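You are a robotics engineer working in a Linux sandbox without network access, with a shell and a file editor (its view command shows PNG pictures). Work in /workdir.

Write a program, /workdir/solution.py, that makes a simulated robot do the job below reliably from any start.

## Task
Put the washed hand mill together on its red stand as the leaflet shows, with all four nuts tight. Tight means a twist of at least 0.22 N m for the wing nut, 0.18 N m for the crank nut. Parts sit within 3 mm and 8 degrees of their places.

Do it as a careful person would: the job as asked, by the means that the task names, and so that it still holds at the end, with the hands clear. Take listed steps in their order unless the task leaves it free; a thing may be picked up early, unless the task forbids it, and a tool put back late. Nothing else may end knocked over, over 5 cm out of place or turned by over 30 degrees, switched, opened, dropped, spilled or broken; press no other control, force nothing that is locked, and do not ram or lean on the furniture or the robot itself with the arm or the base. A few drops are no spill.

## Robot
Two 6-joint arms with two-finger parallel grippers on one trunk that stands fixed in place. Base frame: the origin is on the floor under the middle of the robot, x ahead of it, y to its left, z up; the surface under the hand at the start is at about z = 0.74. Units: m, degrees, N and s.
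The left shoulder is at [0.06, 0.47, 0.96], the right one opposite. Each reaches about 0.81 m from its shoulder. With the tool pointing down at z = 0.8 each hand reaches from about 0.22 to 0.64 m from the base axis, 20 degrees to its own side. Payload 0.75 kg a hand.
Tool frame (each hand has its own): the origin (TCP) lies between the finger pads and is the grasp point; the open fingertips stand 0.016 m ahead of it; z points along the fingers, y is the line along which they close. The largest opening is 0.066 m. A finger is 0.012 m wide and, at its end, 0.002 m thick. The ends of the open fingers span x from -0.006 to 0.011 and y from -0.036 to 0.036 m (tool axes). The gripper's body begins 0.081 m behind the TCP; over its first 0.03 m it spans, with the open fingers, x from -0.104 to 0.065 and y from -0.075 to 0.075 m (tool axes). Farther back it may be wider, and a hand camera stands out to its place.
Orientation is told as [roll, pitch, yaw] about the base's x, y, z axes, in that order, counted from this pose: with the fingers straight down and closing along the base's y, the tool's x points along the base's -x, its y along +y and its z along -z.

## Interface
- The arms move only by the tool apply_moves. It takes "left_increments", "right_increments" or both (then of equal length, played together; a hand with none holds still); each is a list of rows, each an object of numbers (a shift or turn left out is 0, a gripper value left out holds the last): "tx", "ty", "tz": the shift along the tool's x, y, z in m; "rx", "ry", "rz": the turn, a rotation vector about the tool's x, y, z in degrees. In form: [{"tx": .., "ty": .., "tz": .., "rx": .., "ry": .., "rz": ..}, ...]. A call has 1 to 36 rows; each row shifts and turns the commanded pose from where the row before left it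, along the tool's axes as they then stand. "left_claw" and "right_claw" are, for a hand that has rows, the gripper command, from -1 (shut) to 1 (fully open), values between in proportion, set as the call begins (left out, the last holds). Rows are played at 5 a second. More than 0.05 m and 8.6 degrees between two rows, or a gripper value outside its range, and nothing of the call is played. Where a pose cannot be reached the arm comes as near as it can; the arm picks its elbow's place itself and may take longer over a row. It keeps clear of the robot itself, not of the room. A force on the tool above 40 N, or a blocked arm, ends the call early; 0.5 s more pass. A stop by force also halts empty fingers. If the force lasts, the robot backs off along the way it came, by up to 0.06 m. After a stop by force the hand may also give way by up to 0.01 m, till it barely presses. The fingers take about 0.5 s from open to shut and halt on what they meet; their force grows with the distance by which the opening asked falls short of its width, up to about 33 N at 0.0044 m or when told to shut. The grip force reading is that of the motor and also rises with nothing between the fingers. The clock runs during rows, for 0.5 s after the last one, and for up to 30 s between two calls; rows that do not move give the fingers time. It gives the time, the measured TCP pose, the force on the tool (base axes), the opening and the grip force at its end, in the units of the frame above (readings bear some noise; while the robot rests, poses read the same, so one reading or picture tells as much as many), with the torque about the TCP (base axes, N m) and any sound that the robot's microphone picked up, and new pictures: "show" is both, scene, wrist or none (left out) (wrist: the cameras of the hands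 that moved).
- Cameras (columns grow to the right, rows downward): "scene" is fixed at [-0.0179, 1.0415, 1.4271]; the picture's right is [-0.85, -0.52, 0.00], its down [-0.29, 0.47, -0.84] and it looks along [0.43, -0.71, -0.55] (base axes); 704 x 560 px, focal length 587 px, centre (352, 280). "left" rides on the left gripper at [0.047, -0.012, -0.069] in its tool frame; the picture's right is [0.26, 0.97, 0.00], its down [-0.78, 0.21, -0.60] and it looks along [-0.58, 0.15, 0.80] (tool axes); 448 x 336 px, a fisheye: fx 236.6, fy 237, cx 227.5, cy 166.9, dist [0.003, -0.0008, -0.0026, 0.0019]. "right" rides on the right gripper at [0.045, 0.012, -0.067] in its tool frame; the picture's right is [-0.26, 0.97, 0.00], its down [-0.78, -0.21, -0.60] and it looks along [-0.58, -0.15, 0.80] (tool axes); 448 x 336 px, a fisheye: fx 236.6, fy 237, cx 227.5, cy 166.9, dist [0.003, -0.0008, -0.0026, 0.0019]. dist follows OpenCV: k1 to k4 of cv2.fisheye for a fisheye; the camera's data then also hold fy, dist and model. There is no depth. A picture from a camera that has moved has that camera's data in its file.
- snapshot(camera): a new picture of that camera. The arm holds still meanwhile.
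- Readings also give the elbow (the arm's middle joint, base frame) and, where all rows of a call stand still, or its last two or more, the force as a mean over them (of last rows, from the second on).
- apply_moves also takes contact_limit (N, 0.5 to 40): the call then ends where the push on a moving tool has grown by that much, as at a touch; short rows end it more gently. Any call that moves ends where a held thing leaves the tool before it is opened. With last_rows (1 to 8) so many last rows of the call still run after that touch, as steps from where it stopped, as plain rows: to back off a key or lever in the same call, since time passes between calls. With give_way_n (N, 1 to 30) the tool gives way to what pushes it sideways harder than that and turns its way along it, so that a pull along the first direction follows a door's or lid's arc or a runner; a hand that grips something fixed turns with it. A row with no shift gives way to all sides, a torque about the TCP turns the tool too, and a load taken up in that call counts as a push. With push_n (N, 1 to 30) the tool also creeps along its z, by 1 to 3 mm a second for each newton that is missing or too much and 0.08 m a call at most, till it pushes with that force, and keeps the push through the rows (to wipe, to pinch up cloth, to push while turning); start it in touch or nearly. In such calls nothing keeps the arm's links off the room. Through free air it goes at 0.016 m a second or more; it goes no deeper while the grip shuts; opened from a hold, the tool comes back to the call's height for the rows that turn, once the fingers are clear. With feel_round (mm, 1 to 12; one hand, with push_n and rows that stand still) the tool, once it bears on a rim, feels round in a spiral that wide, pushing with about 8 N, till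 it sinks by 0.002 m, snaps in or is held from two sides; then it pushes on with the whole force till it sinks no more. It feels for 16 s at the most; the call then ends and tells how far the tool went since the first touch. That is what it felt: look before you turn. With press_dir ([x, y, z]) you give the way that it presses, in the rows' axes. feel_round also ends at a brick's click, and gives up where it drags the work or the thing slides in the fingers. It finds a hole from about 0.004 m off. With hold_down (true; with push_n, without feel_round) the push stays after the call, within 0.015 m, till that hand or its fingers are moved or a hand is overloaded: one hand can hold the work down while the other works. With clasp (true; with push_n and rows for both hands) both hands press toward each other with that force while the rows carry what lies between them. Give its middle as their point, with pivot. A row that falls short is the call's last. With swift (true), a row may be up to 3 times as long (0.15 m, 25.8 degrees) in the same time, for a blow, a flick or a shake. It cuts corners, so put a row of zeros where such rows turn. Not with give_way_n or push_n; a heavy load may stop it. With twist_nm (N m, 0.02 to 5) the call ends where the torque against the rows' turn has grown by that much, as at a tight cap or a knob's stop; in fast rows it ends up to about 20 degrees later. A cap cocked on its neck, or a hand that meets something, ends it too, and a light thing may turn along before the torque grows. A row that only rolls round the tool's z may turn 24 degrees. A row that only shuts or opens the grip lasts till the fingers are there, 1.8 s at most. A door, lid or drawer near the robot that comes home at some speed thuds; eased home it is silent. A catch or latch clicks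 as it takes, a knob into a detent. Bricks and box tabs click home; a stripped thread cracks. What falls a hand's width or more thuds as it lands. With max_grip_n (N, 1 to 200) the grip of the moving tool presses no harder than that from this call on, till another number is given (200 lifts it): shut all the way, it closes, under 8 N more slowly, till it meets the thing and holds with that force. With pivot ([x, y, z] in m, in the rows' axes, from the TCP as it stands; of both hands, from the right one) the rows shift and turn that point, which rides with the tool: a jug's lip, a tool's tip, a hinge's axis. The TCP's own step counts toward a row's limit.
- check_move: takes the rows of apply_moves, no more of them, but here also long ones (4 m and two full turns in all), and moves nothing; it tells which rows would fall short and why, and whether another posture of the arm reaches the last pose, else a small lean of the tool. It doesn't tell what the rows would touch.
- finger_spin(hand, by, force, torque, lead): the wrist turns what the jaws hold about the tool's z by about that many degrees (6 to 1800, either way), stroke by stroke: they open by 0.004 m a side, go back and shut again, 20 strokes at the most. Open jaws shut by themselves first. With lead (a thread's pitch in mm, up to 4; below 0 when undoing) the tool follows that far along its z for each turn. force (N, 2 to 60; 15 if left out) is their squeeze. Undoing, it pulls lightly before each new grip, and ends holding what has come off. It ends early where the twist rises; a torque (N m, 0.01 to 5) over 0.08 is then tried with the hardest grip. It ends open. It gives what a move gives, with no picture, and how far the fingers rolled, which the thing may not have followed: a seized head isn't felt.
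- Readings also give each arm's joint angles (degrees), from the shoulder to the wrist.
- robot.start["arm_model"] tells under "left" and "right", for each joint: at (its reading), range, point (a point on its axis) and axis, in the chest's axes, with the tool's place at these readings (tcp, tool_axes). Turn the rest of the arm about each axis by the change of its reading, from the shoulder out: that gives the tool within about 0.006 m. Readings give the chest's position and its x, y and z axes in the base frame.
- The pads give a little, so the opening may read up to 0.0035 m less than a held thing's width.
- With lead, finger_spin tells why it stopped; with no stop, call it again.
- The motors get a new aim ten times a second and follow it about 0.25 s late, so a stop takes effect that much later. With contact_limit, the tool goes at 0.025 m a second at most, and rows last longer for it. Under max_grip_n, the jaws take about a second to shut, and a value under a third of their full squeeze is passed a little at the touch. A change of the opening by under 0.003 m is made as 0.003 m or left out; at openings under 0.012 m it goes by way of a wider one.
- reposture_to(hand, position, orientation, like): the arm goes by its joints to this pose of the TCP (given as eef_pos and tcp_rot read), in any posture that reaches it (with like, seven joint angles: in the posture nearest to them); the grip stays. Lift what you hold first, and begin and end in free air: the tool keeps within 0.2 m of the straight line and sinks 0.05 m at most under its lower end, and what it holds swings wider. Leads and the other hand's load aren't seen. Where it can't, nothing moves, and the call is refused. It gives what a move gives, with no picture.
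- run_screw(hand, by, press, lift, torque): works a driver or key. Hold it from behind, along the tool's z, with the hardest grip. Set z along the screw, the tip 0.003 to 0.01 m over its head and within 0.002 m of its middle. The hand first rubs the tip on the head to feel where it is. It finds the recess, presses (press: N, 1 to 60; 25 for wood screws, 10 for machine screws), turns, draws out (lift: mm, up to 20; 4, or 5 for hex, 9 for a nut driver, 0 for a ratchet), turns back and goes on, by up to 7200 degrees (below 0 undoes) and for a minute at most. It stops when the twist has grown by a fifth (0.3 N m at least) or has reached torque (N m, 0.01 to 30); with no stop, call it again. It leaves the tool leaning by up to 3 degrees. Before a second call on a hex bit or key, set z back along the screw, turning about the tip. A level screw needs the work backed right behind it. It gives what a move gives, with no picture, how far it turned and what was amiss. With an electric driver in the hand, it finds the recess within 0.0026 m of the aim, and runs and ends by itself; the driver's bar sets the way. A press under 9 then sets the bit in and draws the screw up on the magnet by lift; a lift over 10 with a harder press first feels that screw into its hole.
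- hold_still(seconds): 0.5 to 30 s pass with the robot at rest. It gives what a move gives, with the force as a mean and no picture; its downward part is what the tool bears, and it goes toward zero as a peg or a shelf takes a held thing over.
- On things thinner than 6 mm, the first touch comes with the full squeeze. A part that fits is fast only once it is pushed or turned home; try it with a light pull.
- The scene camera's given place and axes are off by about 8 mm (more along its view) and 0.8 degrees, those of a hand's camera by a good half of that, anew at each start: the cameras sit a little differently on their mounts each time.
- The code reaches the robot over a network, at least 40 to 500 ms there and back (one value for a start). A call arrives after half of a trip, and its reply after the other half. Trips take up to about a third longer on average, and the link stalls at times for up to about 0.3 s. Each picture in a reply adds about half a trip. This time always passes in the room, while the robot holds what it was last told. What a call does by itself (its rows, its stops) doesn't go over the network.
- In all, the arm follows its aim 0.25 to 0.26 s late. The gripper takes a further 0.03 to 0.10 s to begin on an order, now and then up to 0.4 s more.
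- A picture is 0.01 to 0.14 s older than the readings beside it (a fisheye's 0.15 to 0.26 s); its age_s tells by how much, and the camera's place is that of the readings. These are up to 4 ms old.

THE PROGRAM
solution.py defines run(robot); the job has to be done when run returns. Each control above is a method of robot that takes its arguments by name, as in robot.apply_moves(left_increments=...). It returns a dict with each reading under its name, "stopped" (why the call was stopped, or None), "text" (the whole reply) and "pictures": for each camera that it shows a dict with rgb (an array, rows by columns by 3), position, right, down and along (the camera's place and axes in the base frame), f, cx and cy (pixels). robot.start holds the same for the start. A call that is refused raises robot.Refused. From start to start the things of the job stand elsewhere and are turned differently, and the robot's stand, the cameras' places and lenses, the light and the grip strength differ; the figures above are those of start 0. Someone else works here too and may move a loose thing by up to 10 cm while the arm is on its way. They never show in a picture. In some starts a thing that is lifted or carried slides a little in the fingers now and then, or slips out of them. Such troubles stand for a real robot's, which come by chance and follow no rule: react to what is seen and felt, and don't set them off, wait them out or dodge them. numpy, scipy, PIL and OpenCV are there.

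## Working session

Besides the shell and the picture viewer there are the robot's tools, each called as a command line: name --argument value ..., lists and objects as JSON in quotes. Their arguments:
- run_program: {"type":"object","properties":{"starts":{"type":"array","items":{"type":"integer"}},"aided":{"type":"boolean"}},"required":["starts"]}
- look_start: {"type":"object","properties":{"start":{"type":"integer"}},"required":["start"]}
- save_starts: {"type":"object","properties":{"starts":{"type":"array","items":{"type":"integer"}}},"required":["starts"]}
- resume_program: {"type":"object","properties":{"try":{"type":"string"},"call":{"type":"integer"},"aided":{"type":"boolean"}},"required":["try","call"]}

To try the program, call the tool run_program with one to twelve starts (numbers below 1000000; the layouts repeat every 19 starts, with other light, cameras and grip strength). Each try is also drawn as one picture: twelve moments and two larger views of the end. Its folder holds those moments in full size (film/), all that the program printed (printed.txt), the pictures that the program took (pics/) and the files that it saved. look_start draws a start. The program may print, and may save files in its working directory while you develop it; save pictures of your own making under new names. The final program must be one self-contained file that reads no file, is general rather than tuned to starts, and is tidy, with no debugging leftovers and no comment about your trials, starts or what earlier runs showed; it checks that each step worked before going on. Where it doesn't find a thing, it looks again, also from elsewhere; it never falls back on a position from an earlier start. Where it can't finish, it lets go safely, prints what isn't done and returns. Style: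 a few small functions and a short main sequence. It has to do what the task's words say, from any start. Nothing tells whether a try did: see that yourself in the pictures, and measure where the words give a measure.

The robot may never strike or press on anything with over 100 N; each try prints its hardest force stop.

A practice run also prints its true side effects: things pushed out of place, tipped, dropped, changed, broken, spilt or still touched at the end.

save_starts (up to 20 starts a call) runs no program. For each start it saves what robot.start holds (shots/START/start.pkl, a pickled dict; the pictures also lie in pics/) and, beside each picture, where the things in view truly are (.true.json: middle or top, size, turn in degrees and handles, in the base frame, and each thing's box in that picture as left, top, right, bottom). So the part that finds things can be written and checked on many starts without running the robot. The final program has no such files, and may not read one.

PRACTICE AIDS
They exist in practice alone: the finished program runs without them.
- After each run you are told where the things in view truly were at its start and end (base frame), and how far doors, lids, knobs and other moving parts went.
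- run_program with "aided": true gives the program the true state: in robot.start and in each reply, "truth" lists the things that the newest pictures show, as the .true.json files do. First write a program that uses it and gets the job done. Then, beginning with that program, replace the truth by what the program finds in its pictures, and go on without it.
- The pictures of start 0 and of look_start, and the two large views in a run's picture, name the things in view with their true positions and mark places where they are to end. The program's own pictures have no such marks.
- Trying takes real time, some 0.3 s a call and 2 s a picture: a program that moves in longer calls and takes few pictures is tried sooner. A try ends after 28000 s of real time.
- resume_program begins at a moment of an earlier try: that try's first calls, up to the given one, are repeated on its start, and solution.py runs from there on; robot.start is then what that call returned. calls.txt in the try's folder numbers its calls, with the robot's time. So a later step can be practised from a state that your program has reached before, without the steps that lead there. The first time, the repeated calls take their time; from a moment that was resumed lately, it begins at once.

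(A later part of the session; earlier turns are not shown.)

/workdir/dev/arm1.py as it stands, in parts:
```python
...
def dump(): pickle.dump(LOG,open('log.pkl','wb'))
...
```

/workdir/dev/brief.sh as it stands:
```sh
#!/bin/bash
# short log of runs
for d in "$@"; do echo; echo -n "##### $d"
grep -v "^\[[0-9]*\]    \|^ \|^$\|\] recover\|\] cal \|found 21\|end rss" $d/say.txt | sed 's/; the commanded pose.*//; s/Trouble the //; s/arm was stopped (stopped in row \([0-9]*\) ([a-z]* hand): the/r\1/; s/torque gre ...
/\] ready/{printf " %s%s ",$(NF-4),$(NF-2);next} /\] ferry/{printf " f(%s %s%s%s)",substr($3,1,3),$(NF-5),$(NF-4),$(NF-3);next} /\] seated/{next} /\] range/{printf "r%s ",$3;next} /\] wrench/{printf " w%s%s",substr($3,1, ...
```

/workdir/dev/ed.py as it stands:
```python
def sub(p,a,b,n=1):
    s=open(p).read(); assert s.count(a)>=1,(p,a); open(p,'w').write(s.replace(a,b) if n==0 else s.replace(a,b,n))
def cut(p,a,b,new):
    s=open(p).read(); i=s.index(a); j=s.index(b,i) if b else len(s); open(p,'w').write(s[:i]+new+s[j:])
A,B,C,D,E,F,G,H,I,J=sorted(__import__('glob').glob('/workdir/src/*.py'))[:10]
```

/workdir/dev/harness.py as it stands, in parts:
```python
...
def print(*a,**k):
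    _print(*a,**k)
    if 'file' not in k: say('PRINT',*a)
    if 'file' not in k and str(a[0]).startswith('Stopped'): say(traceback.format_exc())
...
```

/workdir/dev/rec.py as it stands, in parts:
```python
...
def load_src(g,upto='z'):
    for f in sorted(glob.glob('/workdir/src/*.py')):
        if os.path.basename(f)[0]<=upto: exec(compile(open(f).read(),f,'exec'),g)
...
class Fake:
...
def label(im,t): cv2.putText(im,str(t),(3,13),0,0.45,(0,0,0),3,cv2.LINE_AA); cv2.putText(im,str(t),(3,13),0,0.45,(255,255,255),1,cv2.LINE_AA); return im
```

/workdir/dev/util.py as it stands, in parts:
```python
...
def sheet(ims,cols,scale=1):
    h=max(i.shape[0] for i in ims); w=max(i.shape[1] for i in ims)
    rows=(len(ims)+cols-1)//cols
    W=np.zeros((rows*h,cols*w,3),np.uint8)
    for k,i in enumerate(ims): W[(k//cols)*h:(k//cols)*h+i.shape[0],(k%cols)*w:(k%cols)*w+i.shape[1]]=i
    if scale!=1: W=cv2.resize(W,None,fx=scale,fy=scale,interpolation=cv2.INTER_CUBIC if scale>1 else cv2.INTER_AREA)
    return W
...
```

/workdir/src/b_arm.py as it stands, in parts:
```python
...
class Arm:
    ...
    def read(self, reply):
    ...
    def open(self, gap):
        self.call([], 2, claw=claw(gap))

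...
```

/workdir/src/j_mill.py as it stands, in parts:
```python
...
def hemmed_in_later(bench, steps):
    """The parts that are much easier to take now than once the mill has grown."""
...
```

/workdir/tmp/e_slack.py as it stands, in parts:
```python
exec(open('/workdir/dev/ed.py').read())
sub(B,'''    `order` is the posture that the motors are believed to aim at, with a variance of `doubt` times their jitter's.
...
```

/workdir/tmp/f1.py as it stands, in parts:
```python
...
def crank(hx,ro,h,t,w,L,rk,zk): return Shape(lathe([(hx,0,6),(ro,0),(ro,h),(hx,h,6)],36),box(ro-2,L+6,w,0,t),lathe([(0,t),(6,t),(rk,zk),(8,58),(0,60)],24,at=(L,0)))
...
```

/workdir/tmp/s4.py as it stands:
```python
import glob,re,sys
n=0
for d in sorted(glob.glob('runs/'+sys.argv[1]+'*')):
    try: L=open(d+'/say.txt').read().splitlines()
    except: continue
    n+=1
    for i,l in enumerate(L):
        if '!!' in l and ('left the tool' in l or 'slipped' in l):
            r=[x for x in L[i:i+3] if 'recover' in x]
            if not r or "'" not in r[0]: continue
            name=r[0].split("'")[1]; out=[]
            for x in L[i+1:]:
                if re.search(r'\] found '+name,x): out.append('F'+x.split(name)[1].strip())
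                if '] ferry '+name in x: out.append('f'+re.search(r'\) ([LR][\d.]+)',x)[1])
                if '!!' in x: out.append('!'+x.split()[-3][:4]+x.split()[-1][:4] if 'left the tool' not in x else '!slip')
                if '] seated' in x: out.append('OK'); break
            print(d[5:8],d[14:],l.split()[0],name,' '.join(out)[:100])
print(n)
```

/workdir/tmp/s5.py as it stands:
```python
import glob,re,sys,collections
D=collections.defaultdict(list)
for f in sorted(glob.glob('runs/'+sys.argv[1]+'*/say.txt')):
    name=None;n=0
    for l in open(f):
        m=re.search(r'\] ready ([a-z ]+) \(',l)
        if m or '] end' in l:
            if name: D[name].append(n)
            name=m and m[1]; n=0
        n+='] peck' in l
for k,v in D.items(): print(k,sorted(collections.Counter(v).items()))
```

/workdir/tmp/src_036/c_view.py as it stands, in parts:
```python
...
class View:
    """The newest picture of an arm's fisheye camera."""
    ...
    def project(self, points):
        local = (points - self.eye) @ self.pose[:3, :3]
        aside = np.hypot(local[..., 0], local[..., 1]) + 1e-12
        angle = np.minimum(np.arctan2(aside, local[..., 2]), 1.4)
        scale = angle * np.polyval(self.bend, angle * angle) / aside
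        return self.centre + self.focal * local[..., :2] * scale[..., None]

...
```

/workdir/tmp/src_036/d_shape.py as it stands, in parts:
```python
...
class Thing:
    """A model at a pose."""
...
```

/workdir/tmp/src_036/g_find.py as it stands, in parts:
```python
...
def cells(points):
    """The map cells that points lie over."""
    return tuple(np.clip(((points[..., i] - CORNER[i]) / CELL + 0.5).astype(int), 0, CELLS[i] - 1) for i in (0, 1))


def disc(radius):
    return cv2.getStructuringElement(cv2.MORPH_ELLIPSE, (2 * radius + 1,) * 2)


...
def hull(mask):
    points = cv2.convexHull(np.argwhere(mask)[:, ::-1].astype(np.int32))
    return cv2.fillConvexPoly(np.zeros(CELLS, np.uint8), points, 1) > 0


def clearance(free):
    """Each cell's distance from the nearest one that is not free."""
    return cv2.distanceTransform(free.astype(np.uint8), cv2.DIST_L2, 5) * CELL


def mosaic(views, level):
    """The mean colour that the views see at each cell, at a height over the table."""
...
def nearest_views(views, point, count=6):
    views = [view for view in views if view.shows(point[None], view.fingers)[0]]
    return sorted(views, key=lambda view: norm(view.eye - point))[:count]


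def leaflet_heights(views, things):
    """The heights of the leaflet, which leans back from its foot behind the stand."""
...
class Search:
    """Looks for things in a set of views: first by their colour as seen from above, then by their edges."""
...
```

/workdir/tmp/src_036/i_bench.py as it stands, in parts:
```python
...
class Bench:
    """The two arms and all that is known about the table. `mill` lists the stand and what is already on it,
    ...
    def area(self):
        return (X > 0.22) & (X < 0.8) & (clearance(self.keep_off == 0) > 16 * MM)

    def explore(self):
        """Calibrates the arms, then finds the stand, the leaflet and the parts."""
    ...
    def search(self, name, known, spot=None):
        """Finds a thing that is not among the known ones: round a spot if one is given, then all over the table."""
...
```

```bash
cd /workdir; cat src/g_find.py; sed -n 30,60p dev/rec.py; grep "thing" runs/037_start235/say.txt | head -20 | awk '{printf "%s ", $0}' | sed 's/\[39\]    thing//g'
```

```text
# ---------------------------------------------------------------- finding things

SURE, LIKELY = 0.58, 0.4
REVERSIBLE = ('spacer', 'buffer', 'auger', 'guard')
PLAINNESS = {'block': 0.01, 'shaft': 0.01, 'stand': 0.1}
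CELL, CORNER, CELLS = 2 * MM, np.array([0.1, -0.85]), (420, 950)
X, Y = np.indices(CELLS) * CELL + CORNER[:, None, None]


def cells(points):
    """The map cells that points lie over."""
    return tuple(np.clip(((points[..., i] - CORNER[i]) / CELL + 0.5).astype(int), 0, CELLS[i] - 1) for i in (0, 1))


def disc(radius):
    return cv2.getStructuringElement(cv2.MORPH_ELLIPSE, (2 * radius + 1,) * 2)


def height_map(things):
    heights = np.zeros(CELLS, np.float32)
    for thing in things:
        skin = thing.skin
        np.maximum.at(heights, cells(skin), (skin[:, 2] - TABLE).astype(np.float32))
    return heights


def hull(mask):
    points = cv2.convexHull(np.argwhere(mask)[:, ::-1].astype(np.int32))
    return cv2.fillConvexPoly(np.zeros(CELLS, np.uint8), points, 1) > 0


def clearance(free):
    """Each cell's distance from the nearest one that is not free."""
    return cv2.distanceTransform(free.astype(np.uint8), cv2.DIST_L2, 5) * CELL


def mosaic(views, level):
    """The mean colour that the views see at each cell, at a height over the table."""
    total = np.zeros(CELLS + (4,), np.float32)
    for view in views:
        window = tuple(slice(max(c - 170, 0), min(c + 170, n)) for c, n in zip(cells(view.eye), CELLS))
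        points = np.dstack([X[window], Y[window], np.full(X[window].shape, TABLE + level)])
        colour = view.sample(view.colours, view.project(points))
        weight = (colour[..., 3] > 0.99) * (view.eye[2] - TABLE) ** 3 / norm(points - view.eye, axis=2) ** 5
        total[window] += colour * weight[..., None]
    return np.where(total[..., 3:] > 0.01, total[..., :3] / (total[..., 3:] + 1e-9), np.float32(9))


def likeness(colours, name):
    """From 0 for the table's colour or any other to 1 for that of the named thing."""
    scale = np.array([0.06, 0.08, 0.45], np.float32)
    colours, own = colours / scale, np.array(COLOURS[name], np.float32) / scale
    share = np.clip(colours @ own / (own @ own), 0, 1.5)
    stray = norm(colours - share[..., None] * own, axis=-1) / (1 + 0.1 * norm(own))
    return np.minimum(share, 1) * np.exp(-0.5 * stray ** 2)


def resting_poses(shape):
    """The ways in which a shape can lie on the table, rolled about its x axis; upright comes first."""
    poses = turn(np.arange(0, 360, 2) * DEG, 0) @ shift(*-shape.centre)
    depth = -(poses[:, 2, :3] @ shape.skin[::3].T).min(1) - poses[:, 2, 3]
    stable = [k for k in range(91) if depth[k] <= np.roll(depth, 8 - k)[:17].min()]
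    return [shift(z=TABLE + depth[k]) @ poses[k] for k in [0, *(k for k in stable if k > 10)]]


def stencil(shape, pose):
    """Weights for the cells round a thing, positive on its lower faces and negative beside it, and their height."""
    reach = int(shape.radius / CELL) + 6
    top, skin = np.zeros((2 * reach + 1,) * 2, np.float32), carry(pose, shape.skin)
    np.maximum.at(top, tuple(np.round(skin[:, :2].T / CELL).astype(int) + reach), skin[:, 2] - TABLE + 1e-5)
    level = 0.75 * np.percentile(top[top > 0], 10)
    own, body = (top > 0) & (top < level + 24 * MM), (top > 0).astype(np.uint8)
    beside = cv2.dilate(body, disc(4)) > cv2.dilate(body, disc(1))
    return (own / own.sum() - 1.1 * beside / beside.sum()).astype(np.float32), level


def nearest_views(views, point, count=6):
    views = [view for view in views if view.shows(point[None], view.fingers)[0]]
    return sorted(views, key=lambda view: norm(view.eye - point))[:count]


def leaflet_heights(views, things):
    """The heights of the leaflet, which leans back from its foot behind the stand."""
    colours, x, y = mosaic(views, 0), X - things[0].pose[0, 3], Y - things[0].pose[1, 3]
    area = (x > 0.12) & (abs(y) < 0.5) & (height_map(things) == 0)
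    paper = (colours[..., 1] < -0.14) & (colours[..., 2] > -0.5) & area
    paper = cv2.morphologyEx(paper.astype(np.uint8), cv2.MORPH_OPEN, disc(2))
    outlines, foot = cv2.findContours(paper, cv2.RETR_EXTERNAL, cv2.CHAIN_APPROX_SIMPLE)[0], np.zeros(CELLS, np.uint8)
    outlines = [outline for outline in outlines if cv2.arcLength(outline, True) * CELL > 0.3]
    if outlines:
        cv2.fillConvexPoly(foot, cv2.convexHull(np.vstack(outlines)), 1)
    behind = np.maximum.accumulate(cv2.dilate(foot, np.ones((5, 31), np.uint8)), 0)
    return np.minimum(np.cumsum(behind, 0) * CELL * 1.8, 0.28).astype(np.float32)


def table_top(views):
    """The cells that the table covers."""
    bare = cv2.morphologyEx(wooden(mosaic(views, 0)), cv2.MORPH_OPEN, disc(3))
    _, labels, sizes, _ = cv2.connectedComponentsWithStats(bare)
    return hull(labels == 1 + sizes[1:, cv2.CC_STAT_AREA].argmax())


def colour_share(thing, views, others):
    """How much of what the views show of a thing has its colour."""
    skin, shares = thing.skin[::len(thing.shape.skin) // 300], []
    for view in views:
        shown = skin[view.shows(skin, [*view.fingers, thing, *others])]
        if len(shown):
            shares += list(likeness(view.sample(view.colours, view.project(shown))[:, :3], thing.name))
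    return np.mean(shares) if shares else 0.0


def weigh(thing, views, others, heights):
    """Fits a thing that may be some millimetres off, and tells how well the pictures then bear it out.
    It may tilt only where it lies on its side or over something else."""
    adjust(thing, views, spread(4, 4, 2, 0.1, 0.1, 10), others)
    loose = lean(thing.pose) % np.pi > 10 * DEG or heights[cells(thing.skin)].any()
    tilt = min(1.2 * MM / thing.shape.radius ** 2, 4) if loose else 0.02
    support = adjust(thing, views, spread(2, 2, 2, tilt, tilt, 5), others, 3)
    return support * min(colour_share(thing, views, others) / PLAINNESS.get(thing.name, 0.25), 1)


def best_fit(thing, views, others, motions, leeway, enough=1):
    """Fits a thing from several motions in its own frame, until one is borne out well enough, and keeps the best."""
    best = (-1, thing.pose)
    for pose in thing.pose @ np.array(motions):
        move, support = fit([Thing(thing.name, pose)], views, pose, leeway, others, 4)
        best = max(best, (support, move @ pose), key=itemgetter(0))
        if support > enough:
            break
    support, thing.pose = best
    return support


def best_turn(thing, views, others, degrees, leeway=spread(1, 1, 0.3, 0.1, 0.1, 6)):
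    """Turns a thing about its own axis to whichever of these angles the pictures bear out best."""
    return best_fit(thing, views, others, turn(np.radians(degrees)), leeway)


def best_apart(found):
    """Things with their merits, best first, without those that stand in the place of a better one."""
    found = sorted(found, key=lambda entry: -entry[0])
    return [(merit, thing) for k, (merit, thing) in enumerate(found)
            if all(norm(thing.centre - better.centre) > 14 * MM for _, better in found[:k])]


class Search:
    """Looks for things in a set of views: first by their colour as seen from above, then by their edges."""

    def __init__(self, views, area):
        self.views, self.area, self.mosaics = views, area, {}

    def hints(self, name, rest, free):
        """Likely poses of a thing that lies in this way, with their scores."""
        shape = SHAPES[name]
        level = round(stencil(shape, rest)[1] / (7 * MM))
        if level not in self.mosaics:
            self.mosaics[level] = mosaic(self.views, level * 7 * MM)
        like = likeness(self.mosaics[level], name) * free
        period = PERIODS.get(name, 1) if abs(rest[2, 2]) > 0.99 else 360
        best, yaws = np.zeros(CELLS, np.float32), np.zeros(CELLS)
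        for yaw in np.arange(0, period * DEG, min(15 * DEG, 8 * MM / shape.radius)):
            score = cv2.filter2D(like, -1, stencil(shape, turn(yaw) @ rest)[0], borderType=cv2.BORDER_CONSTANT)
            yaws[score > best] = yaw
            best = np.maximum(best, score)
        peaks = map(tuple, np.argwhere((best == cv2.dilate(best, disc(5))) & (best > 0.06)))
        return [(best[c], shift(*(CORNER + np.array(c) * CELL)) @ turn(yaws[c]) @ rest) for c in peaks]

    def trials(self, name, pose, others, heights):
        """The thing fitted from a hint: as it is, turned where its colour hides its turn, and perched on something."""
        thing = Thing(name, pose)
        views = nearest_views(self.views, thing.centre)
        others = [other for other in others if norm(other.centre - thing.centre) < 0.25]
        if name == 'stand':
            weigh(thing, views, others, heights)
            best_turn(thing, views[:3], others, range(0, 120, 10))
            best_turn(thing, views, others, (0, 120, 240))
        if name == 'auger':
            adjust(thing, views, spread(4, 4, 2, 0.1, 0.1, 10), others)
            best_turn(thing, views, others, (0, 20, 40))
        second = pose @ shift(x=54 * MM) @ turn(np.pi) if name == 'block' else shift(z=8 * MM) @ pose
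        for thing in (thing, Thing(name, second)):
            merit = weigh(thing, views, others, heights)
            yield merit * np.mean(thing.skin[:, 2] - TABLE > heights[cells(thing.skin)] - 3 * MM) ** 2, thing

    def find(self, name, count, others, fallen=False):
        """Up to `count` things of one name that are not among the others, with their merits."""
        alike = [other for other in others if likeness(np.array(COLOURS[other.name]), name) > 0.4]
        heights = height_map(others)
        free = self.area & (heights < 12 * MM) & (cv2.dilate(height_map(alike), disc(2)) == 0)
        rests = resting_poses(SHAPES[name])
        rests = rests[:len(rests) - (name in REVERSIBLE)] if fallen else rests[name == 'wing nut':][:1]
        hints = sorted((hint for rest in rests for hint in self.hints(name, rest, free)), key=lambda hint: -hint[0])
        found = []
        for _, pose in hints[:count + 30]:
            for merit, thing in self.trials(name, pose, others, heights):
                found.append((merit, thing))
                if merit > SURE:
                    break
            found = best_apart(found)
            if sum(merit > SURE for merit, _ in found) >= count and not fallen:
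                break
        return [(merit, thing) for merit, thing in found[:count] if merit > LIKELY]


# ---------------------------------------------------------------- finding a thing that has fallen

SIGHT = 0.5


def unlike(thing, name):
    """Which points on a thing differ in colour from the named one. The stand has a steel floor and steel studs."""
    x, y, z = thing.shape.skin.T / MM
    steel = (thing.name == 'stand') & ((z > 62) | (z > 49) & (np.hypot(x, y) < 52))
    return likeness(np.where(steel[:, None], STEEL, COLOURS[thing.name]), name) < 0.4


def evidence(views, name, others, keep_off):
    """A function that tells how much points look like the named thing, by colour or by edges that nothing
    explains, in those of the views where no known thing hides them or looks alike behind them."""
    def at(points):
        like, depth = np.moveaxis([view.sample(m, view.project(points)) for view, m in zip(views, maps)], -1, 0)
        away = np.array([norm(points - view.eye, axis=-1) for view in views])
        weight = (depth > away) * np.minimum(0.28 / away, 1) ** 2
        return (like * weight).sum(0) / (weight.sum(0) + 0.6)

    leaflet = np.dstack([X, Y, TABLE + keep_off / 2])[(keep_off > 10 * MM) & (keep_off < 0.28)]
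    skins, maps = [(leaflet, False), *((other.skin, unlike(other, name)) for other in others)], []
    for view in views:
        depth = SIGHT * view.colours[..., 3]
        for skin, plain in skins:
            shown = view.shows(skin)
            reach = norm(skin - view.eye, axis=1) * plain
            np.minimum.at(depth, tuple(view.project(skin[shown]).astype(int).T[::-1]), reach[shown])
        edges = np.clip(norm(np.dstack(view.gradients), axis=2) / 250 - 0.6, 0, 1)
        edges = cv2.morphologyEx(edges * (cv2.erode(depth, disc(5)) == SIGHT), cv2.MORPH_CLOSE, disc(5))
        like = 0.7 * likeness(view.colours[..., :3], name) + 0.3 * edges
        maps.append(np.dstack([like, cv2.erode(depth, disc(2))]).astype(np.float32))
    return at


def sighting(views, name, others, keep_off, area):
    """The place, on the table or on the known things, that looks most like the named thing."""
    at, ground = evidence(views, name, others, keep_off), np.dstack([X, Y, TABLE + height_map(others)])[::2, ::2]
    layers = np.array([at(ground + rise * MM * UP) for rise in (4, 12, 20, 28)]) * area[::2, ::2]
    score = cv2.GaussianBlur(layers.max(0) ** 2, (0, 0), min(SHAPES[name].radius / (8 * MM), 4))
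    i, j = np.unravel_index(np.argmax((score + 1) * area[::2, ::2]), score.shape)
    return ground[i, j] + (4 + 8 * layers[:, i, j].argmax()) * MM * UP


def likely_poses(shape, at, point):
    """Poses near a point that climb from many orientations to the best evidence, each with whether it may tilt:
    first from the ways in which the shape rests on the table, then from any."""
    random = np.random.default_rng(0)
    skin = random.choice(shape.skin, 80) - shape.centre
    resting = np.concatenate([turn(np.arange(0, 360, 20) * DEG) @ rest for rest in resting_poses(shape)])
    groups = [(turns, 0, 6) for turns in resting[:, :3, :3].reshape(-1, 18, 3, 3)]
    for turns, loose, count in [*groups, (Rotation.random(150, random_state=0).as_matrix(), 1, 20)]:
        centres, each = np.tile(point, (len(turns), 1)), np.arange(len(turns))
        for size in np.geomspace(1, 0.06, 30):
            steps = size * random.normal(size=(2, 10, len(turns), 3)) * (np.arange(10) > 0)[:, None, None]
            centres = point + np.clip(centres - point + 0.4 * shape.radius * steps[0], -shape.radius, shape.radius)
            spins = Rotation.from_rotvec(0.2 * steps[1].reshape(-1, 3) * (loose, loose, 1))
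            turns = spins.as_matrix().reshape(10, -1, 3, 3) @ turns
            points = skin @ turns.swapaxes(2, 3) + centres[:, :, None]
            sunk = TABLE - points[..., 2].min(2, keepdims=True)
            lift = (np.maximum(sunk, 0) if loose else sunk) * UP
            scores = at(points + lift[:, :, None]).mean(2)
            centres, turns = (centres + lift)[scores.argmax(0), each], turns[scores.argmax(0), each]
        scores = scores.max(0)
        for _ in range(count):
            k = scores.argmax()
            yield motion(np.r_[centres[k], Rotation.from_matrix(turns[k]).as_rotvec()]) @ shift(*-shape.centre), loose
            scores -= norm(centres - centres[k], axis=1) / shape.radius + norm(turns - turns[k], axis=(1, 2)) < 0.5


def tumbled(name, views, point, others, keep_off):
    """The best fit of a thing near a point, however it lies, and its merit."""
    others = [other for other in others if norm(other.centre - point) < other.shape.radius + 0.15]
    found, heights = [], height_map(others)
    for pose, loose in likely_poses(SHAPES[name], evidence(views, name, others, keep_off), point):
        thing, tilt = Thing(name, pose), 8 if loose else 0.01
        adjust(thing, views, spread(3, 3, 3, tilt, tilt, 8), others, 9)
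        found.append((weigh(thing, views, others, heights) - 0.03 * loose, thing))
    merit, thing = best_apart(found)[0]
    if name in REVERSIBLE and lean(thing.pose) > 90 * DEG:
        thing.pose = thing.pose @ shift(z=2 * thing.shape.centre[2]) @ turn(np.pi, 0)
    return merit, thing
class Fake:
    def __init__(s,start): s.start=start; s.Refused=ValueError
def rowvec(w): return np.array([w.get(a,0) for a in('tx','ty','tz')]+[w.get(a,0)*DEG for a in('rx','ry','rz')])
def survey_of(path):
    L=readlog(path); rb=Fake(L[0][2]); arms={s:Arm(rb,s) for s in('left','right')}; views=[]
    for k,e in enumerate(L):
        if e[0]=='view': a=arms[e[1]]; a.read(L[k-1][2]); v=View(a); v.truth=L[k-1][2].get('truth'); views.append(v)
    return arms,views
def rundir(n): return glob.glob(f'/workdir/runs/00[89]_start{n}')[0]
def cal_of(n):
    arms,views=survey_of(rundir(n)+'/log.pkl'); E=pickle.load(open(rundir(n)+'/err.pkl','rb'))
    for s,a in arms.items(): a.error=E[s]; a.wood=wood_colour([v for v in views if v.arm is a])
    for v in views: v.pose=v.arm.camera(v.q,v.arm.error)
    return arms,views
from util import sheet,save,plots
NAMES={'flanged bush':'bush','mill shaft':'shaft','meal sweeper':'sweeper','round grinding plate':'round plate','feed auger':'auger','guard ring':'guard','three-eared grinding plate':'eared plate','brass spacer':'spacer','rubber buffer':'buffer','mill hopper':'hopper','mill crank':'crank','wing nut':'wing nut'}
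def truth_of(views):
    T={}
    for v in views:
        for t in v.truth or []:
            n=NAMES.get(t['name'],t['name'])
            if not any(k[0]==n and norm(np.subtract(k[1],t['centre']))<0.004 for k in T): T[(n,tuple(t['centre']))]=t
    return [(k[0],np.array(k[1]),t) for k,t in T.items()]
def draw(v,things,size=300,others=(),c=None,rad=None,dot=14):
    c=things[0].centre if c is None else c; rad=rad or things[0].shape.radius*1.25; u=v.project(c); s=size/(2*rad/norm(c-v.eye)*237)
    M=np.array([[s,0,size/2-u[0]*s],[0,s,size/2-u[1]*s]]); im=cv2.warpAffine(v.rgb,M,(size,size),flags=cv2.INTER_CUBIC)
    for k,t in enumerate(things):
        P=visible_edges([t],v,[o for o in [*things,*others] if o is not t])[0]
        for x in (v.project(P)-u)*s+size/2: cv2.circle(im,(int(x[0]*16),int(x[1]*16)),dot,[(0,255,255),(255,0,255),(0,255,0)][k%3],-1,cv2.LINE_AA,4)
    return im
def label(im,t): cv2.putText(im,str(t),(3,13),0,0.45,(0,0,0),3,cv2.LINE_AA); cv2.putText(im,str(t),(3,13),0,0.45,(255,255,255),1,cv2.LINE_AA); return im
 stand (456,359,21 l0)  crank nut (592,-153,10 l0)  round plate (344,521,4 l0)  spacer (370,230,13 l0)  spacer (343,273,13 l0)  buffer (289,-96,5 l0)  guard (366,809,20 l0)  spacer (501,174,12 l0)  buffer (315,-20,5 l0)  hopper (584,778,40 l0)  bush (417,-123,27 l0)  block (546,148,14 l0)  shaft (546,175,79 l0)  wing nut (399,174,10 l89)  crank (623,-48,22 l0)  wing nut (333,713,9 l90)  sweeper (461,-5,13 l0)  eared plate (617,546,5 l0)  auger (672,267,19 l0) [251] !! call Trouble the left arm was stopped (stopped in row 10 (left hand): the held thing left the tool; the commanded pose is now the measured one) 
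```

```bash
cd /workdir && grep -h "found .* of 21" runs/029*/say.txt runs/030*/say.txt runs/035*/say.txt runs/037*/say.txt -H | grep -v "21 of" | cut -c6-60; cat > tmp/x1.py <<'E'
import os; os.environ['OMP_NUM_THREADS']='1'
exec(open('/workdir/dev/rec.py').read()); load_src(globals())
np.set_printoptions(precision=2,suppress=True,linewidth=200)
run=sys.argv[1]; d=f'/workdir/runs/{run}/'
f=open(d+'log.pkl','rb'); L=[pickle.load(f) for _ in range(42)]
first=min(int(x.split('_')[-1][:-4]) for x in glob.glob(d+'ck_*.pkl'))
st=pickle.load(open(d+f'ck_{first}.pkl','rb')); b=Bench(Fake(L[0][2]))
for a,e in zip(b.arms,st['arms']): a.__dict__.update(e)
views=[]
for n,k,r in L[1:first+1]:
    if 'show' in k:
        a=b.arms['left_increments' in k]; a.read(r); views.append(View(a))
b.things=[Thing(*t) for t in st['things']]; b.mill=b.things[:1]; b.keep_off=st['keep_off']; b.ground=st['ground']; b.table=st['table']
if __name__=='__main__' and len(sys.argv)>2:
    p=np.array([0.681,0.333,0.749]); c=cells(p)
    print('clear',clearance(b.keep_off==0)[c], b.area()[c], len(views))
    s=Search(views,b.area()); others=[t for t in b.things if t.name not in('wing nut','buffer')]
    m=mosaic(views,0.007); im=np.clip(128+m*np.array([400,400,60]),0,255).astype(np.uint8)
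    im[(b.keep_off>0)&(b.keep_off<0.01)]=(255,0,0); e=b.area().astype(np.uint8); im[cv2.dilate(e,disc(1))>e]=(0,255,0)
    im=cv2.resize(im[c[0]-60:c[0]+52,c[1]-75:c[1]+75],None,fx=3,fy=3,interpolation=cv2.INTER_NEAREST)[:336,:448]
    vs=nearest_views(views,p); ims=[]
    for v in vs[:5]:
        x=v.rgb.copy(); cv2.circle(x,tuple(v.project(p).astype(int)),30,(0,255,0),1); ims.append(x)
    cv2.imwrite('/workdir/tmp/sheet.jpg',sheet([im]+ims,3)[...,::-1])
E
python3 tmp/x1.py 037_start235 show
```

```text
029_start178/say.txt:[39] found 19 of 21
030_start197/say.txt:[39] found 20 of 21
035_start216/say.txt:[39] found 20 of 21
037_start235/say.txt:[39] found 19 of 21
clear 0.006 False 36
```

View /workdir/tmp/sheet.jpg

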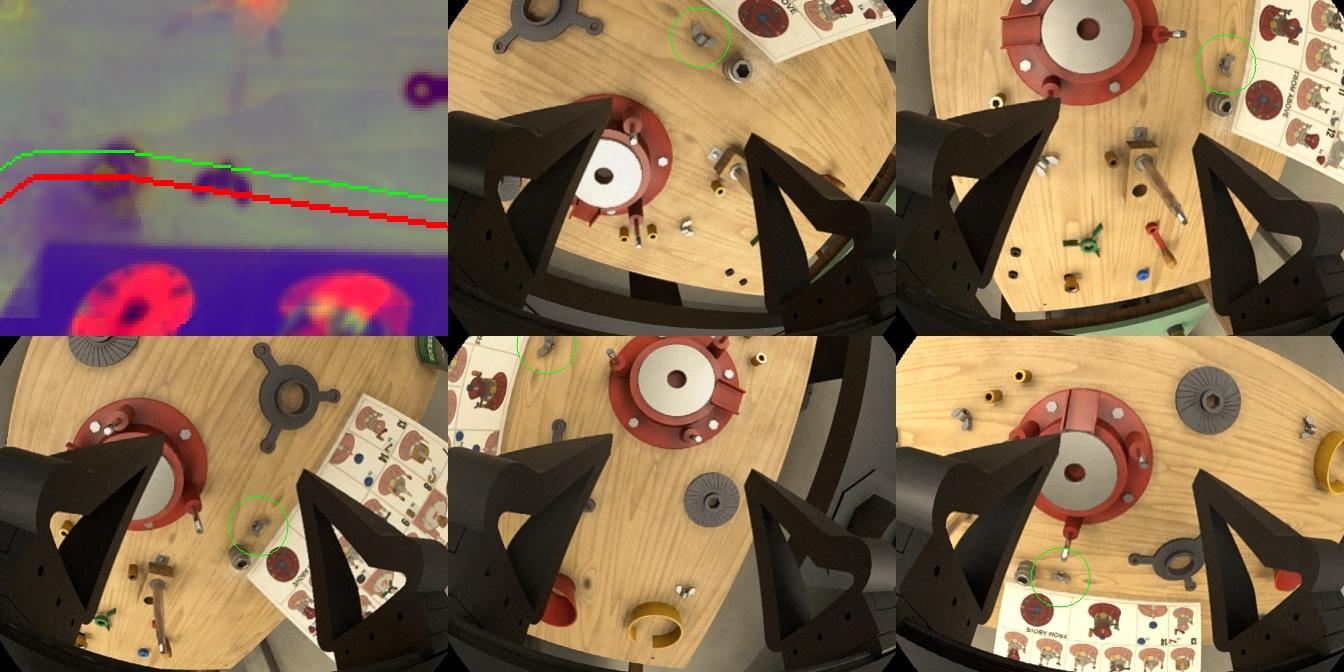

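```bash
cd /workdir && cat > tmp/x2.py <<'E'
import os; os.environ['OMP_NUM_THREADS']='1'
exec(open('/workdir/dev/rec.py').read()); load_src(globals())
runs=sorted(glob.glob('/workdir/runs/029_*')+glob.glob('/workdir/runs/03[057]_*'))
part=int(sys.argv[1])
for d in runs[part::2]:
    d+='/'
    if not os.path.exists(d+'log.pkl'): continue
    f=open(d+'log.pkl','rb'); L=[pickle.load(f) for _ in range(42)]
    first=min(int(x.split('_')[-1][:-4]) for x in glob.glob(d+'ck_*.pkl'))
    st=pickle.load(open(d+f'ck_{first}.pkl','rb')); b=Bench(Fake(L[0][2]))
    for a,e in zip(b.arms,st['arms']): a.__dict__.update(e)
    views=[]
    for n,k,r in L[1:first+1]:
        if 'show' in k:
            a=b.arms['left_increments' in k]; a.read(r); views.append(View(a))
    pickle.dump((mosaic(views,0),st['things'],st['keep_off']),open('/workdir/tmp/mos_%s.pkl'%d.split('start')[-1][:-1],'wb'))
E
time (python3 tmp/x2.py 0 & python3 tmp/x2.py 1; wait); cat > tmp/x3.py <<'E'
exec(open('/workdir/dev/rec.py').read()); load_src(globals())
ims=[]
for f in sorted(glob.glob('/workdir/tmp/mos_*.pkl'),key=lambda f:(int(f[17:-4])%19,f)):
    m,things,old=pickle.load(open(f,'rb')); n=int(f[17:-4]); T=[Thing(*t) for t in things if t[0] in('stand','hopper','eared plate','round plate','guard')]
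    mosaic=lambda *a:m
    new=leaflet_heights(None,T); c=cells(T[0].pose[:3,3])
    paper=(m[...,1]<-0.14)&(m[...,2]>-0.5)
    im=np.dstack([paper*150]*3).astype(np.uint8); im[(old>0)&(old<0.008)]=(255,0,0); im[(new>0)&(new<0.004)]=(0,255,0)
    ims.append(label(np.ascontiguousarray(im[c[0]+80:c[0]+200,c[1]-160:c[1]+160]),f'{n} L{n%19}'))
cv2.imwrite('/workdir/tmp/sheet.jpg',sheet(ims,6)[...,::-1])
E
python3 tmp/x3.py
```

```text
real	0m16.509s
user	0m30.162s
sys	0m0.853s
```

View /workdir/tmp/sheet.jpg

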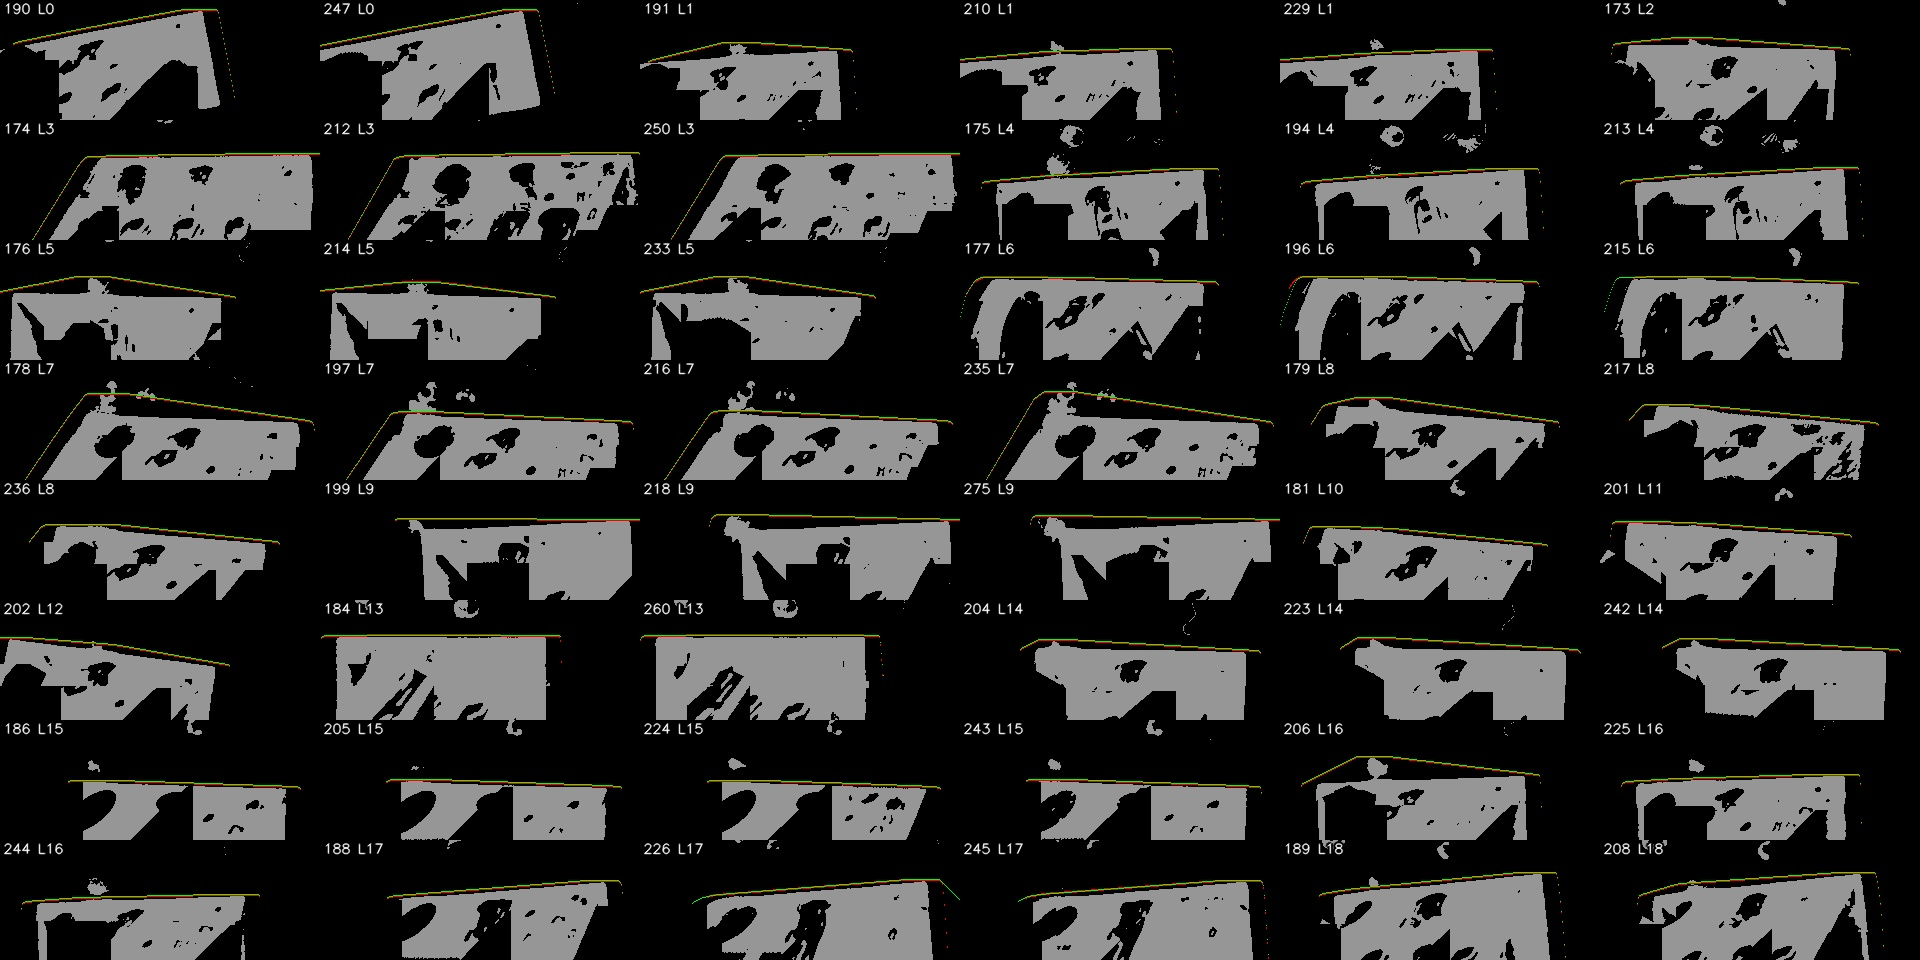

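```bash
cd /workdir && cat > tmp/e_foot.py <<'E'
exec(open('/workdir/dev/ed.py').read())
sub(G,'''def leaflet_heights(views, things):''','''def behind_edge(mask):
    """A mask without what sticks out before the straight edge that most of its front keeps to."""
    front = mask.argmax(0)[mask.any(0)], np.flatnonzero(mask.any(0))
    slopes = np.arange(-0.5, 0.5, 0.005)
    offsets = X[front] - slopes[:, None] * Y[front]
    votes = np.array([(abs(row - row[:, None]) < 3 * MM).sum(1) for row in offsets])
    best = np.unravel_index(votes.argmax(), votes.shape)
    return mask & (X - slopes[best[0]] * Y > offsets[best] - 4 * MM)


def leaflet_heights(views, things):''')
sub(G,'''        cv2.fillConvexPoly(foot, cv2.convexHull(np.vstack(outlines)), 1)
''','''        foot[:] = hull(behind_edge(cv2.fillPoly(foot, outlines, 1) > 0))
''')
E
python3 tmp/e_foot.py && python3 tmp/x3.py; cat > tmp/w2.py <<'E'
exec(open('/workdir/dev/rec.py').read()); import numpy as np,re
for run in ('035','037'):
    dz=[];tw=[]
    for f in glob.glob(f'/workdir/runs/{run}_*/say.txt'):
        T=open(f).read().splitlines(); pend=None
        for i,l in enumerate(T):
            if 'turn wing nut' in l:
                m=re.search(r'glide settle \[(\S+) (\S+) (\S+)\]',T[i+1]); dz.append([float(x) for x in m.groups()] if m else [0,0,0])
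    dz=np.array(dz); print(run,len(dz),'settled %.2f'%np.mean(dz.any(1)),'z pct',np.percentile(dz[:,2],[0,1,10,90,99,100]),'xy',np.percentile(np.hypot(dz[:,0],dz[:,1]),[90,99,100]))
E
python3 tmp/w2.py
```

```text
035 428 settled 0.65 z pct [-14.1    -9.765  -4.5     2.8     6.595   9.2  ] xy [2.61953961 3.39815342 5.46717477]
037 414 settled 0.39 z pct [-10.9    -7.535  -3.2     0.      2.187   3.5  ] xy [1.38051519 2.41423202 3.32415403]
```

View /workdir/tmp/sheet.jpg

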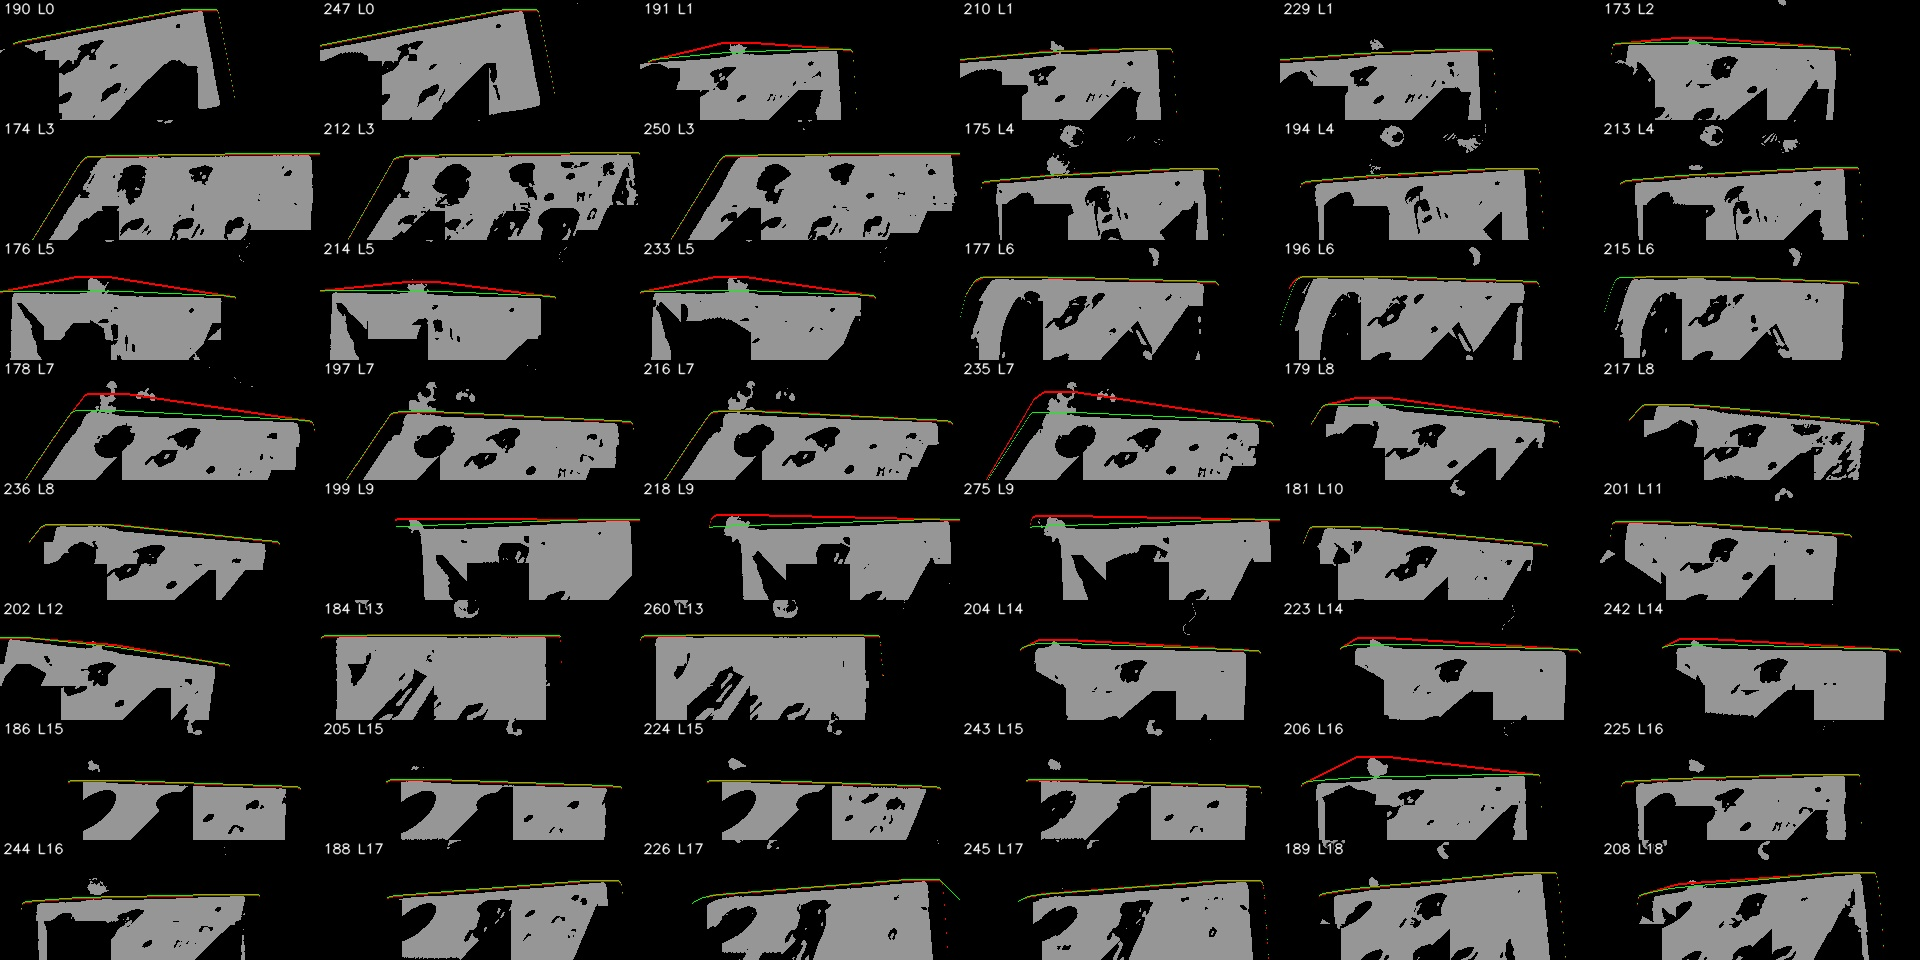

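```bash
cd /workdir; cat > tmp/x4.py <<'E'
exec(open('/workdir/tmp/x1.py').read())
for a in b.arms: a.error=a.error*0
b.survey=lambda:views; b.keep_off=b.keep_off*0
b.explore(); print(run,len(b.things),[(t.name,(t.centre*1e3).round().astype(int).tolist()) for t in b.things if t.name in('wing nut','buffer')])
print([ (t.name,(t.centre*1e3).round().astype(int).tolist()) for t in hemmed_in_later(b,list(STEPS))])
E
(python3 tmp/x4.py 037_start235 & python3 tmp/x4.py 029_start178; wait); python3 tmp/s5.py 037 | cut -c1-200; python3 tmp/s4.py 037 | cut -c1-220
```

```text
037_start235 20 [('buffer', [289, -96, 745]), ('buffer', [315, -20, 745]), ('wing nut', [399, 174, 750]), ('wing nut', [333, 713, 749]), ('wing nut', [680, 333, 749])]
[]
029_start178 20 [('buffer', [289, -97, 744]), ('buffer', [315, -21, 744]), ('wing nut', [399, 173, 750]), ('wing nut', [334, 713, 750]), ('wing nut', [681, 332, 749])]
[]
bush [(2, 8), (3, 3), (7, 1)]
shaft [(1, 9), (2, 2), (4, 1)]
sweeper [(0, 1), (2, 10), (3, 2)]
round plate [(2, 11), (3, 1)]
auger [(0, 2), (2, 13)]
guard [(1, 11), (2, 1)]
spacer [(0, 2), (1, 31), (2, 5)]
eared plate [(0, 2), (1, 9), (2, 2), (10, 1)]
buffer [(1, 28), (2, 8)]
wing nut [(0, 1), (1, 26), (2, 4), (3, 3), (4, 2)]
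hopper [(1, 10), (2, 1)]
crank [(0, 1), (2, 10), (3, 1)]
crank nut [(1, 10), (2, 1)]
037 229 [281] eared plate F(492,482,5 l0) OK
037 229 [842] crank F(471,-223,14 l82) fR3.6 OK
037 235 [251] spacer F(471,216,13 l1) OK
037 244 [470] wing nut F(315,278,9 l121) fL7.6 fL7.4 fL6.5 F(390,325,9 l0) !theone) OK
037 244 [667] wing nut F(404,402,9 l91) fL6.6 !theone) OK
037 247 [303] eared plate OK
037 247 [866] crank OK
037 260 [212] auger OK
037 260 [478] wing nut F(292,328,9 l0) !theone) OK
037 260 [622] wing nut F(383,312,9 l91) fL7.7 fL5.3 !theone) OK
037 260 [796] wing nut F(343,92,8 l0) !theone) OK
037 275 [150] auger F(424,-262,17 l89) !itsdown fR7.1 OK
12
```

```bash
cd /workdir && cat > tmp/w3.py <<'E'
import glob,re,sys
for f in sorted(glob.glob(f'/workdir/runs/{sys.argv[1]}_*/say.txt')):
    out=[];tw=[];n=0;crank=[]
    for l in open(f):
        w=l.split()
        if len(w)<3: continue
        if w[1]=='nut': tw=[];n+=1
        if w[1]=='twist': tw.append(float(w[2]))
        if w[1]=='seated' and 'nut' in l: out.append(f'{w[3][0]}{n}:{max(tw or [0]):.2f}/h{w[2]}'); n=0
        if w[1] in('seated','HEIGHT') and w[3]=='crank' and w[4]!='nut' : crank.append(w[2])
    print(f[18:26],*out,'crank',*crank)
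E
python3 tmp/w3.py 037; bash dev/brief.sh runs/037_start275 | cut -c1-260 | head -8; bash dev/brief.sh runs/037_start235 | sed -n 3p | cut -c1-120
```

```text
start229 w11:0.45/h1.2 w12:0.53/h0.6 w11:0.42/h0.9 c9:0.39/h1.0 crank 0.9
start233 w12:0.50/h-0.2 w12:0.45/h1.1 w12:0.48/h0.5 c7:0.25/h0.7 crank 1.6
start235 w11:0.83/h1.9 w12:0.64/h1.7 crank
start236 w12:0.44/h0.5 w12:0.45/h0.8 w12:0.43/h0.7 c8:0.31/h0.7 crank 1.3
start242 w11:0.42/h0.7 w12:0.48/h1.0 w12:0.43/h0.7 c8:0.32/h0.8 crank 1.4
start243 w14:0.59/h1.7 w12:0.42/h1.7 w12:0.50/h1.8 c8:0.29/h2.0 crank 2.3
start244 w12:0.51/h0.5 w12:0.41/h1.0 w12:0.56/h0.6 c9:0.29/h0.5 crank 1.2
start245 w12:0.53/h0.3 w0:0.53/h2.2 w12:0.45/h1.1 w12:0.50/h0.9 c8:0.28/h0.7 crank 1.1
start247 w11:0.49/h1.1 w12:0.43/h0.3 w12:0.41/h0.2 c11:0.29/h1.4 crank 1.9
start250 w11:0.52/h0.4 w12:0.44/h0.8 w12:0.45/h0.7 c9:0.31/h0.8 crank 2.7
start260 w11:0.46/h0.4 w12:0.43/h0.4 w12:0.41/h0.6 c10:0.46/h0.3 crank 0.9
start275 w13:0.57/h1.4 w11:0.40/h1.5 w11:0.51/h0.1 c8:0.37/h0.4 crank 2.9

##### runs/037_start275 |[39]bus R0.4t8/8 pp |[64]sha R0.3t8/8 p |[85]swe R5.6t48/48 pp |[111]rou L1.8t32/32 pp |[140]aug R0.8t16/16 
    [150] !! call right r10 held thing left the tool 
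    [155] search auger [0.4 -0.3 0.8] 
    [163] found auger (424,-262,17 l89)  R3.8t35/56 pp
    [185] !! put_on auger sticks on its way down  f(aug R7.1g0t59/61) R0.8t16/16 pp |[218]gua L2.4t24/24 p |[242]spa R2.1t24/24 p |[264]spa R0.8t16/16 p |[286]spa R0.1t0/0 p |[308]ear L1.7t32/32 p |[336]buf R1.9t24/24 p |[357]buf R0.8t16/16 p |[380]buf R0.7t16
    [471] HEIGHT 8.1 wing nut [0.3 8.1] sup 0.68 true-est [-122.8 112.2 -110.7] tilt 90 z 9  wr22 n109.7 n109.2 n108.4 n107.7 n107.2 n106.5 n105.9 n105.3 n104.8 n104.1 n103.5 n102.8 n102.3 TW t0.39 t0.57 |[580]buf |[583]win f(win L4.7g1t32/44) L0.7t8/8 r170 p
    [623] HEIGHT 7.5 wing nut [0.1 7.5] sup 0.62 true-est [-0.2 40.4 -111.8] tilt 90 z 9  wl2 n109.9 n108.9 n108.3 n108.0 n107.2 n106.7 n106.0 n105.5 n104.9 n104.2 n103.5 TW t0.40 |[704]buf |[707]win f(win L8.3g2t18/8) f(win L4.4g1t42/36) R0.5t0/0 r150 pp
    [39] found 19 of 21  |[39]bus L2.9t32/32 pppr70 ppr70 ppr5  |[104]sha L0.1t8/8 p |[125]swe L2.8t32/32 pp |[155]rou L
```

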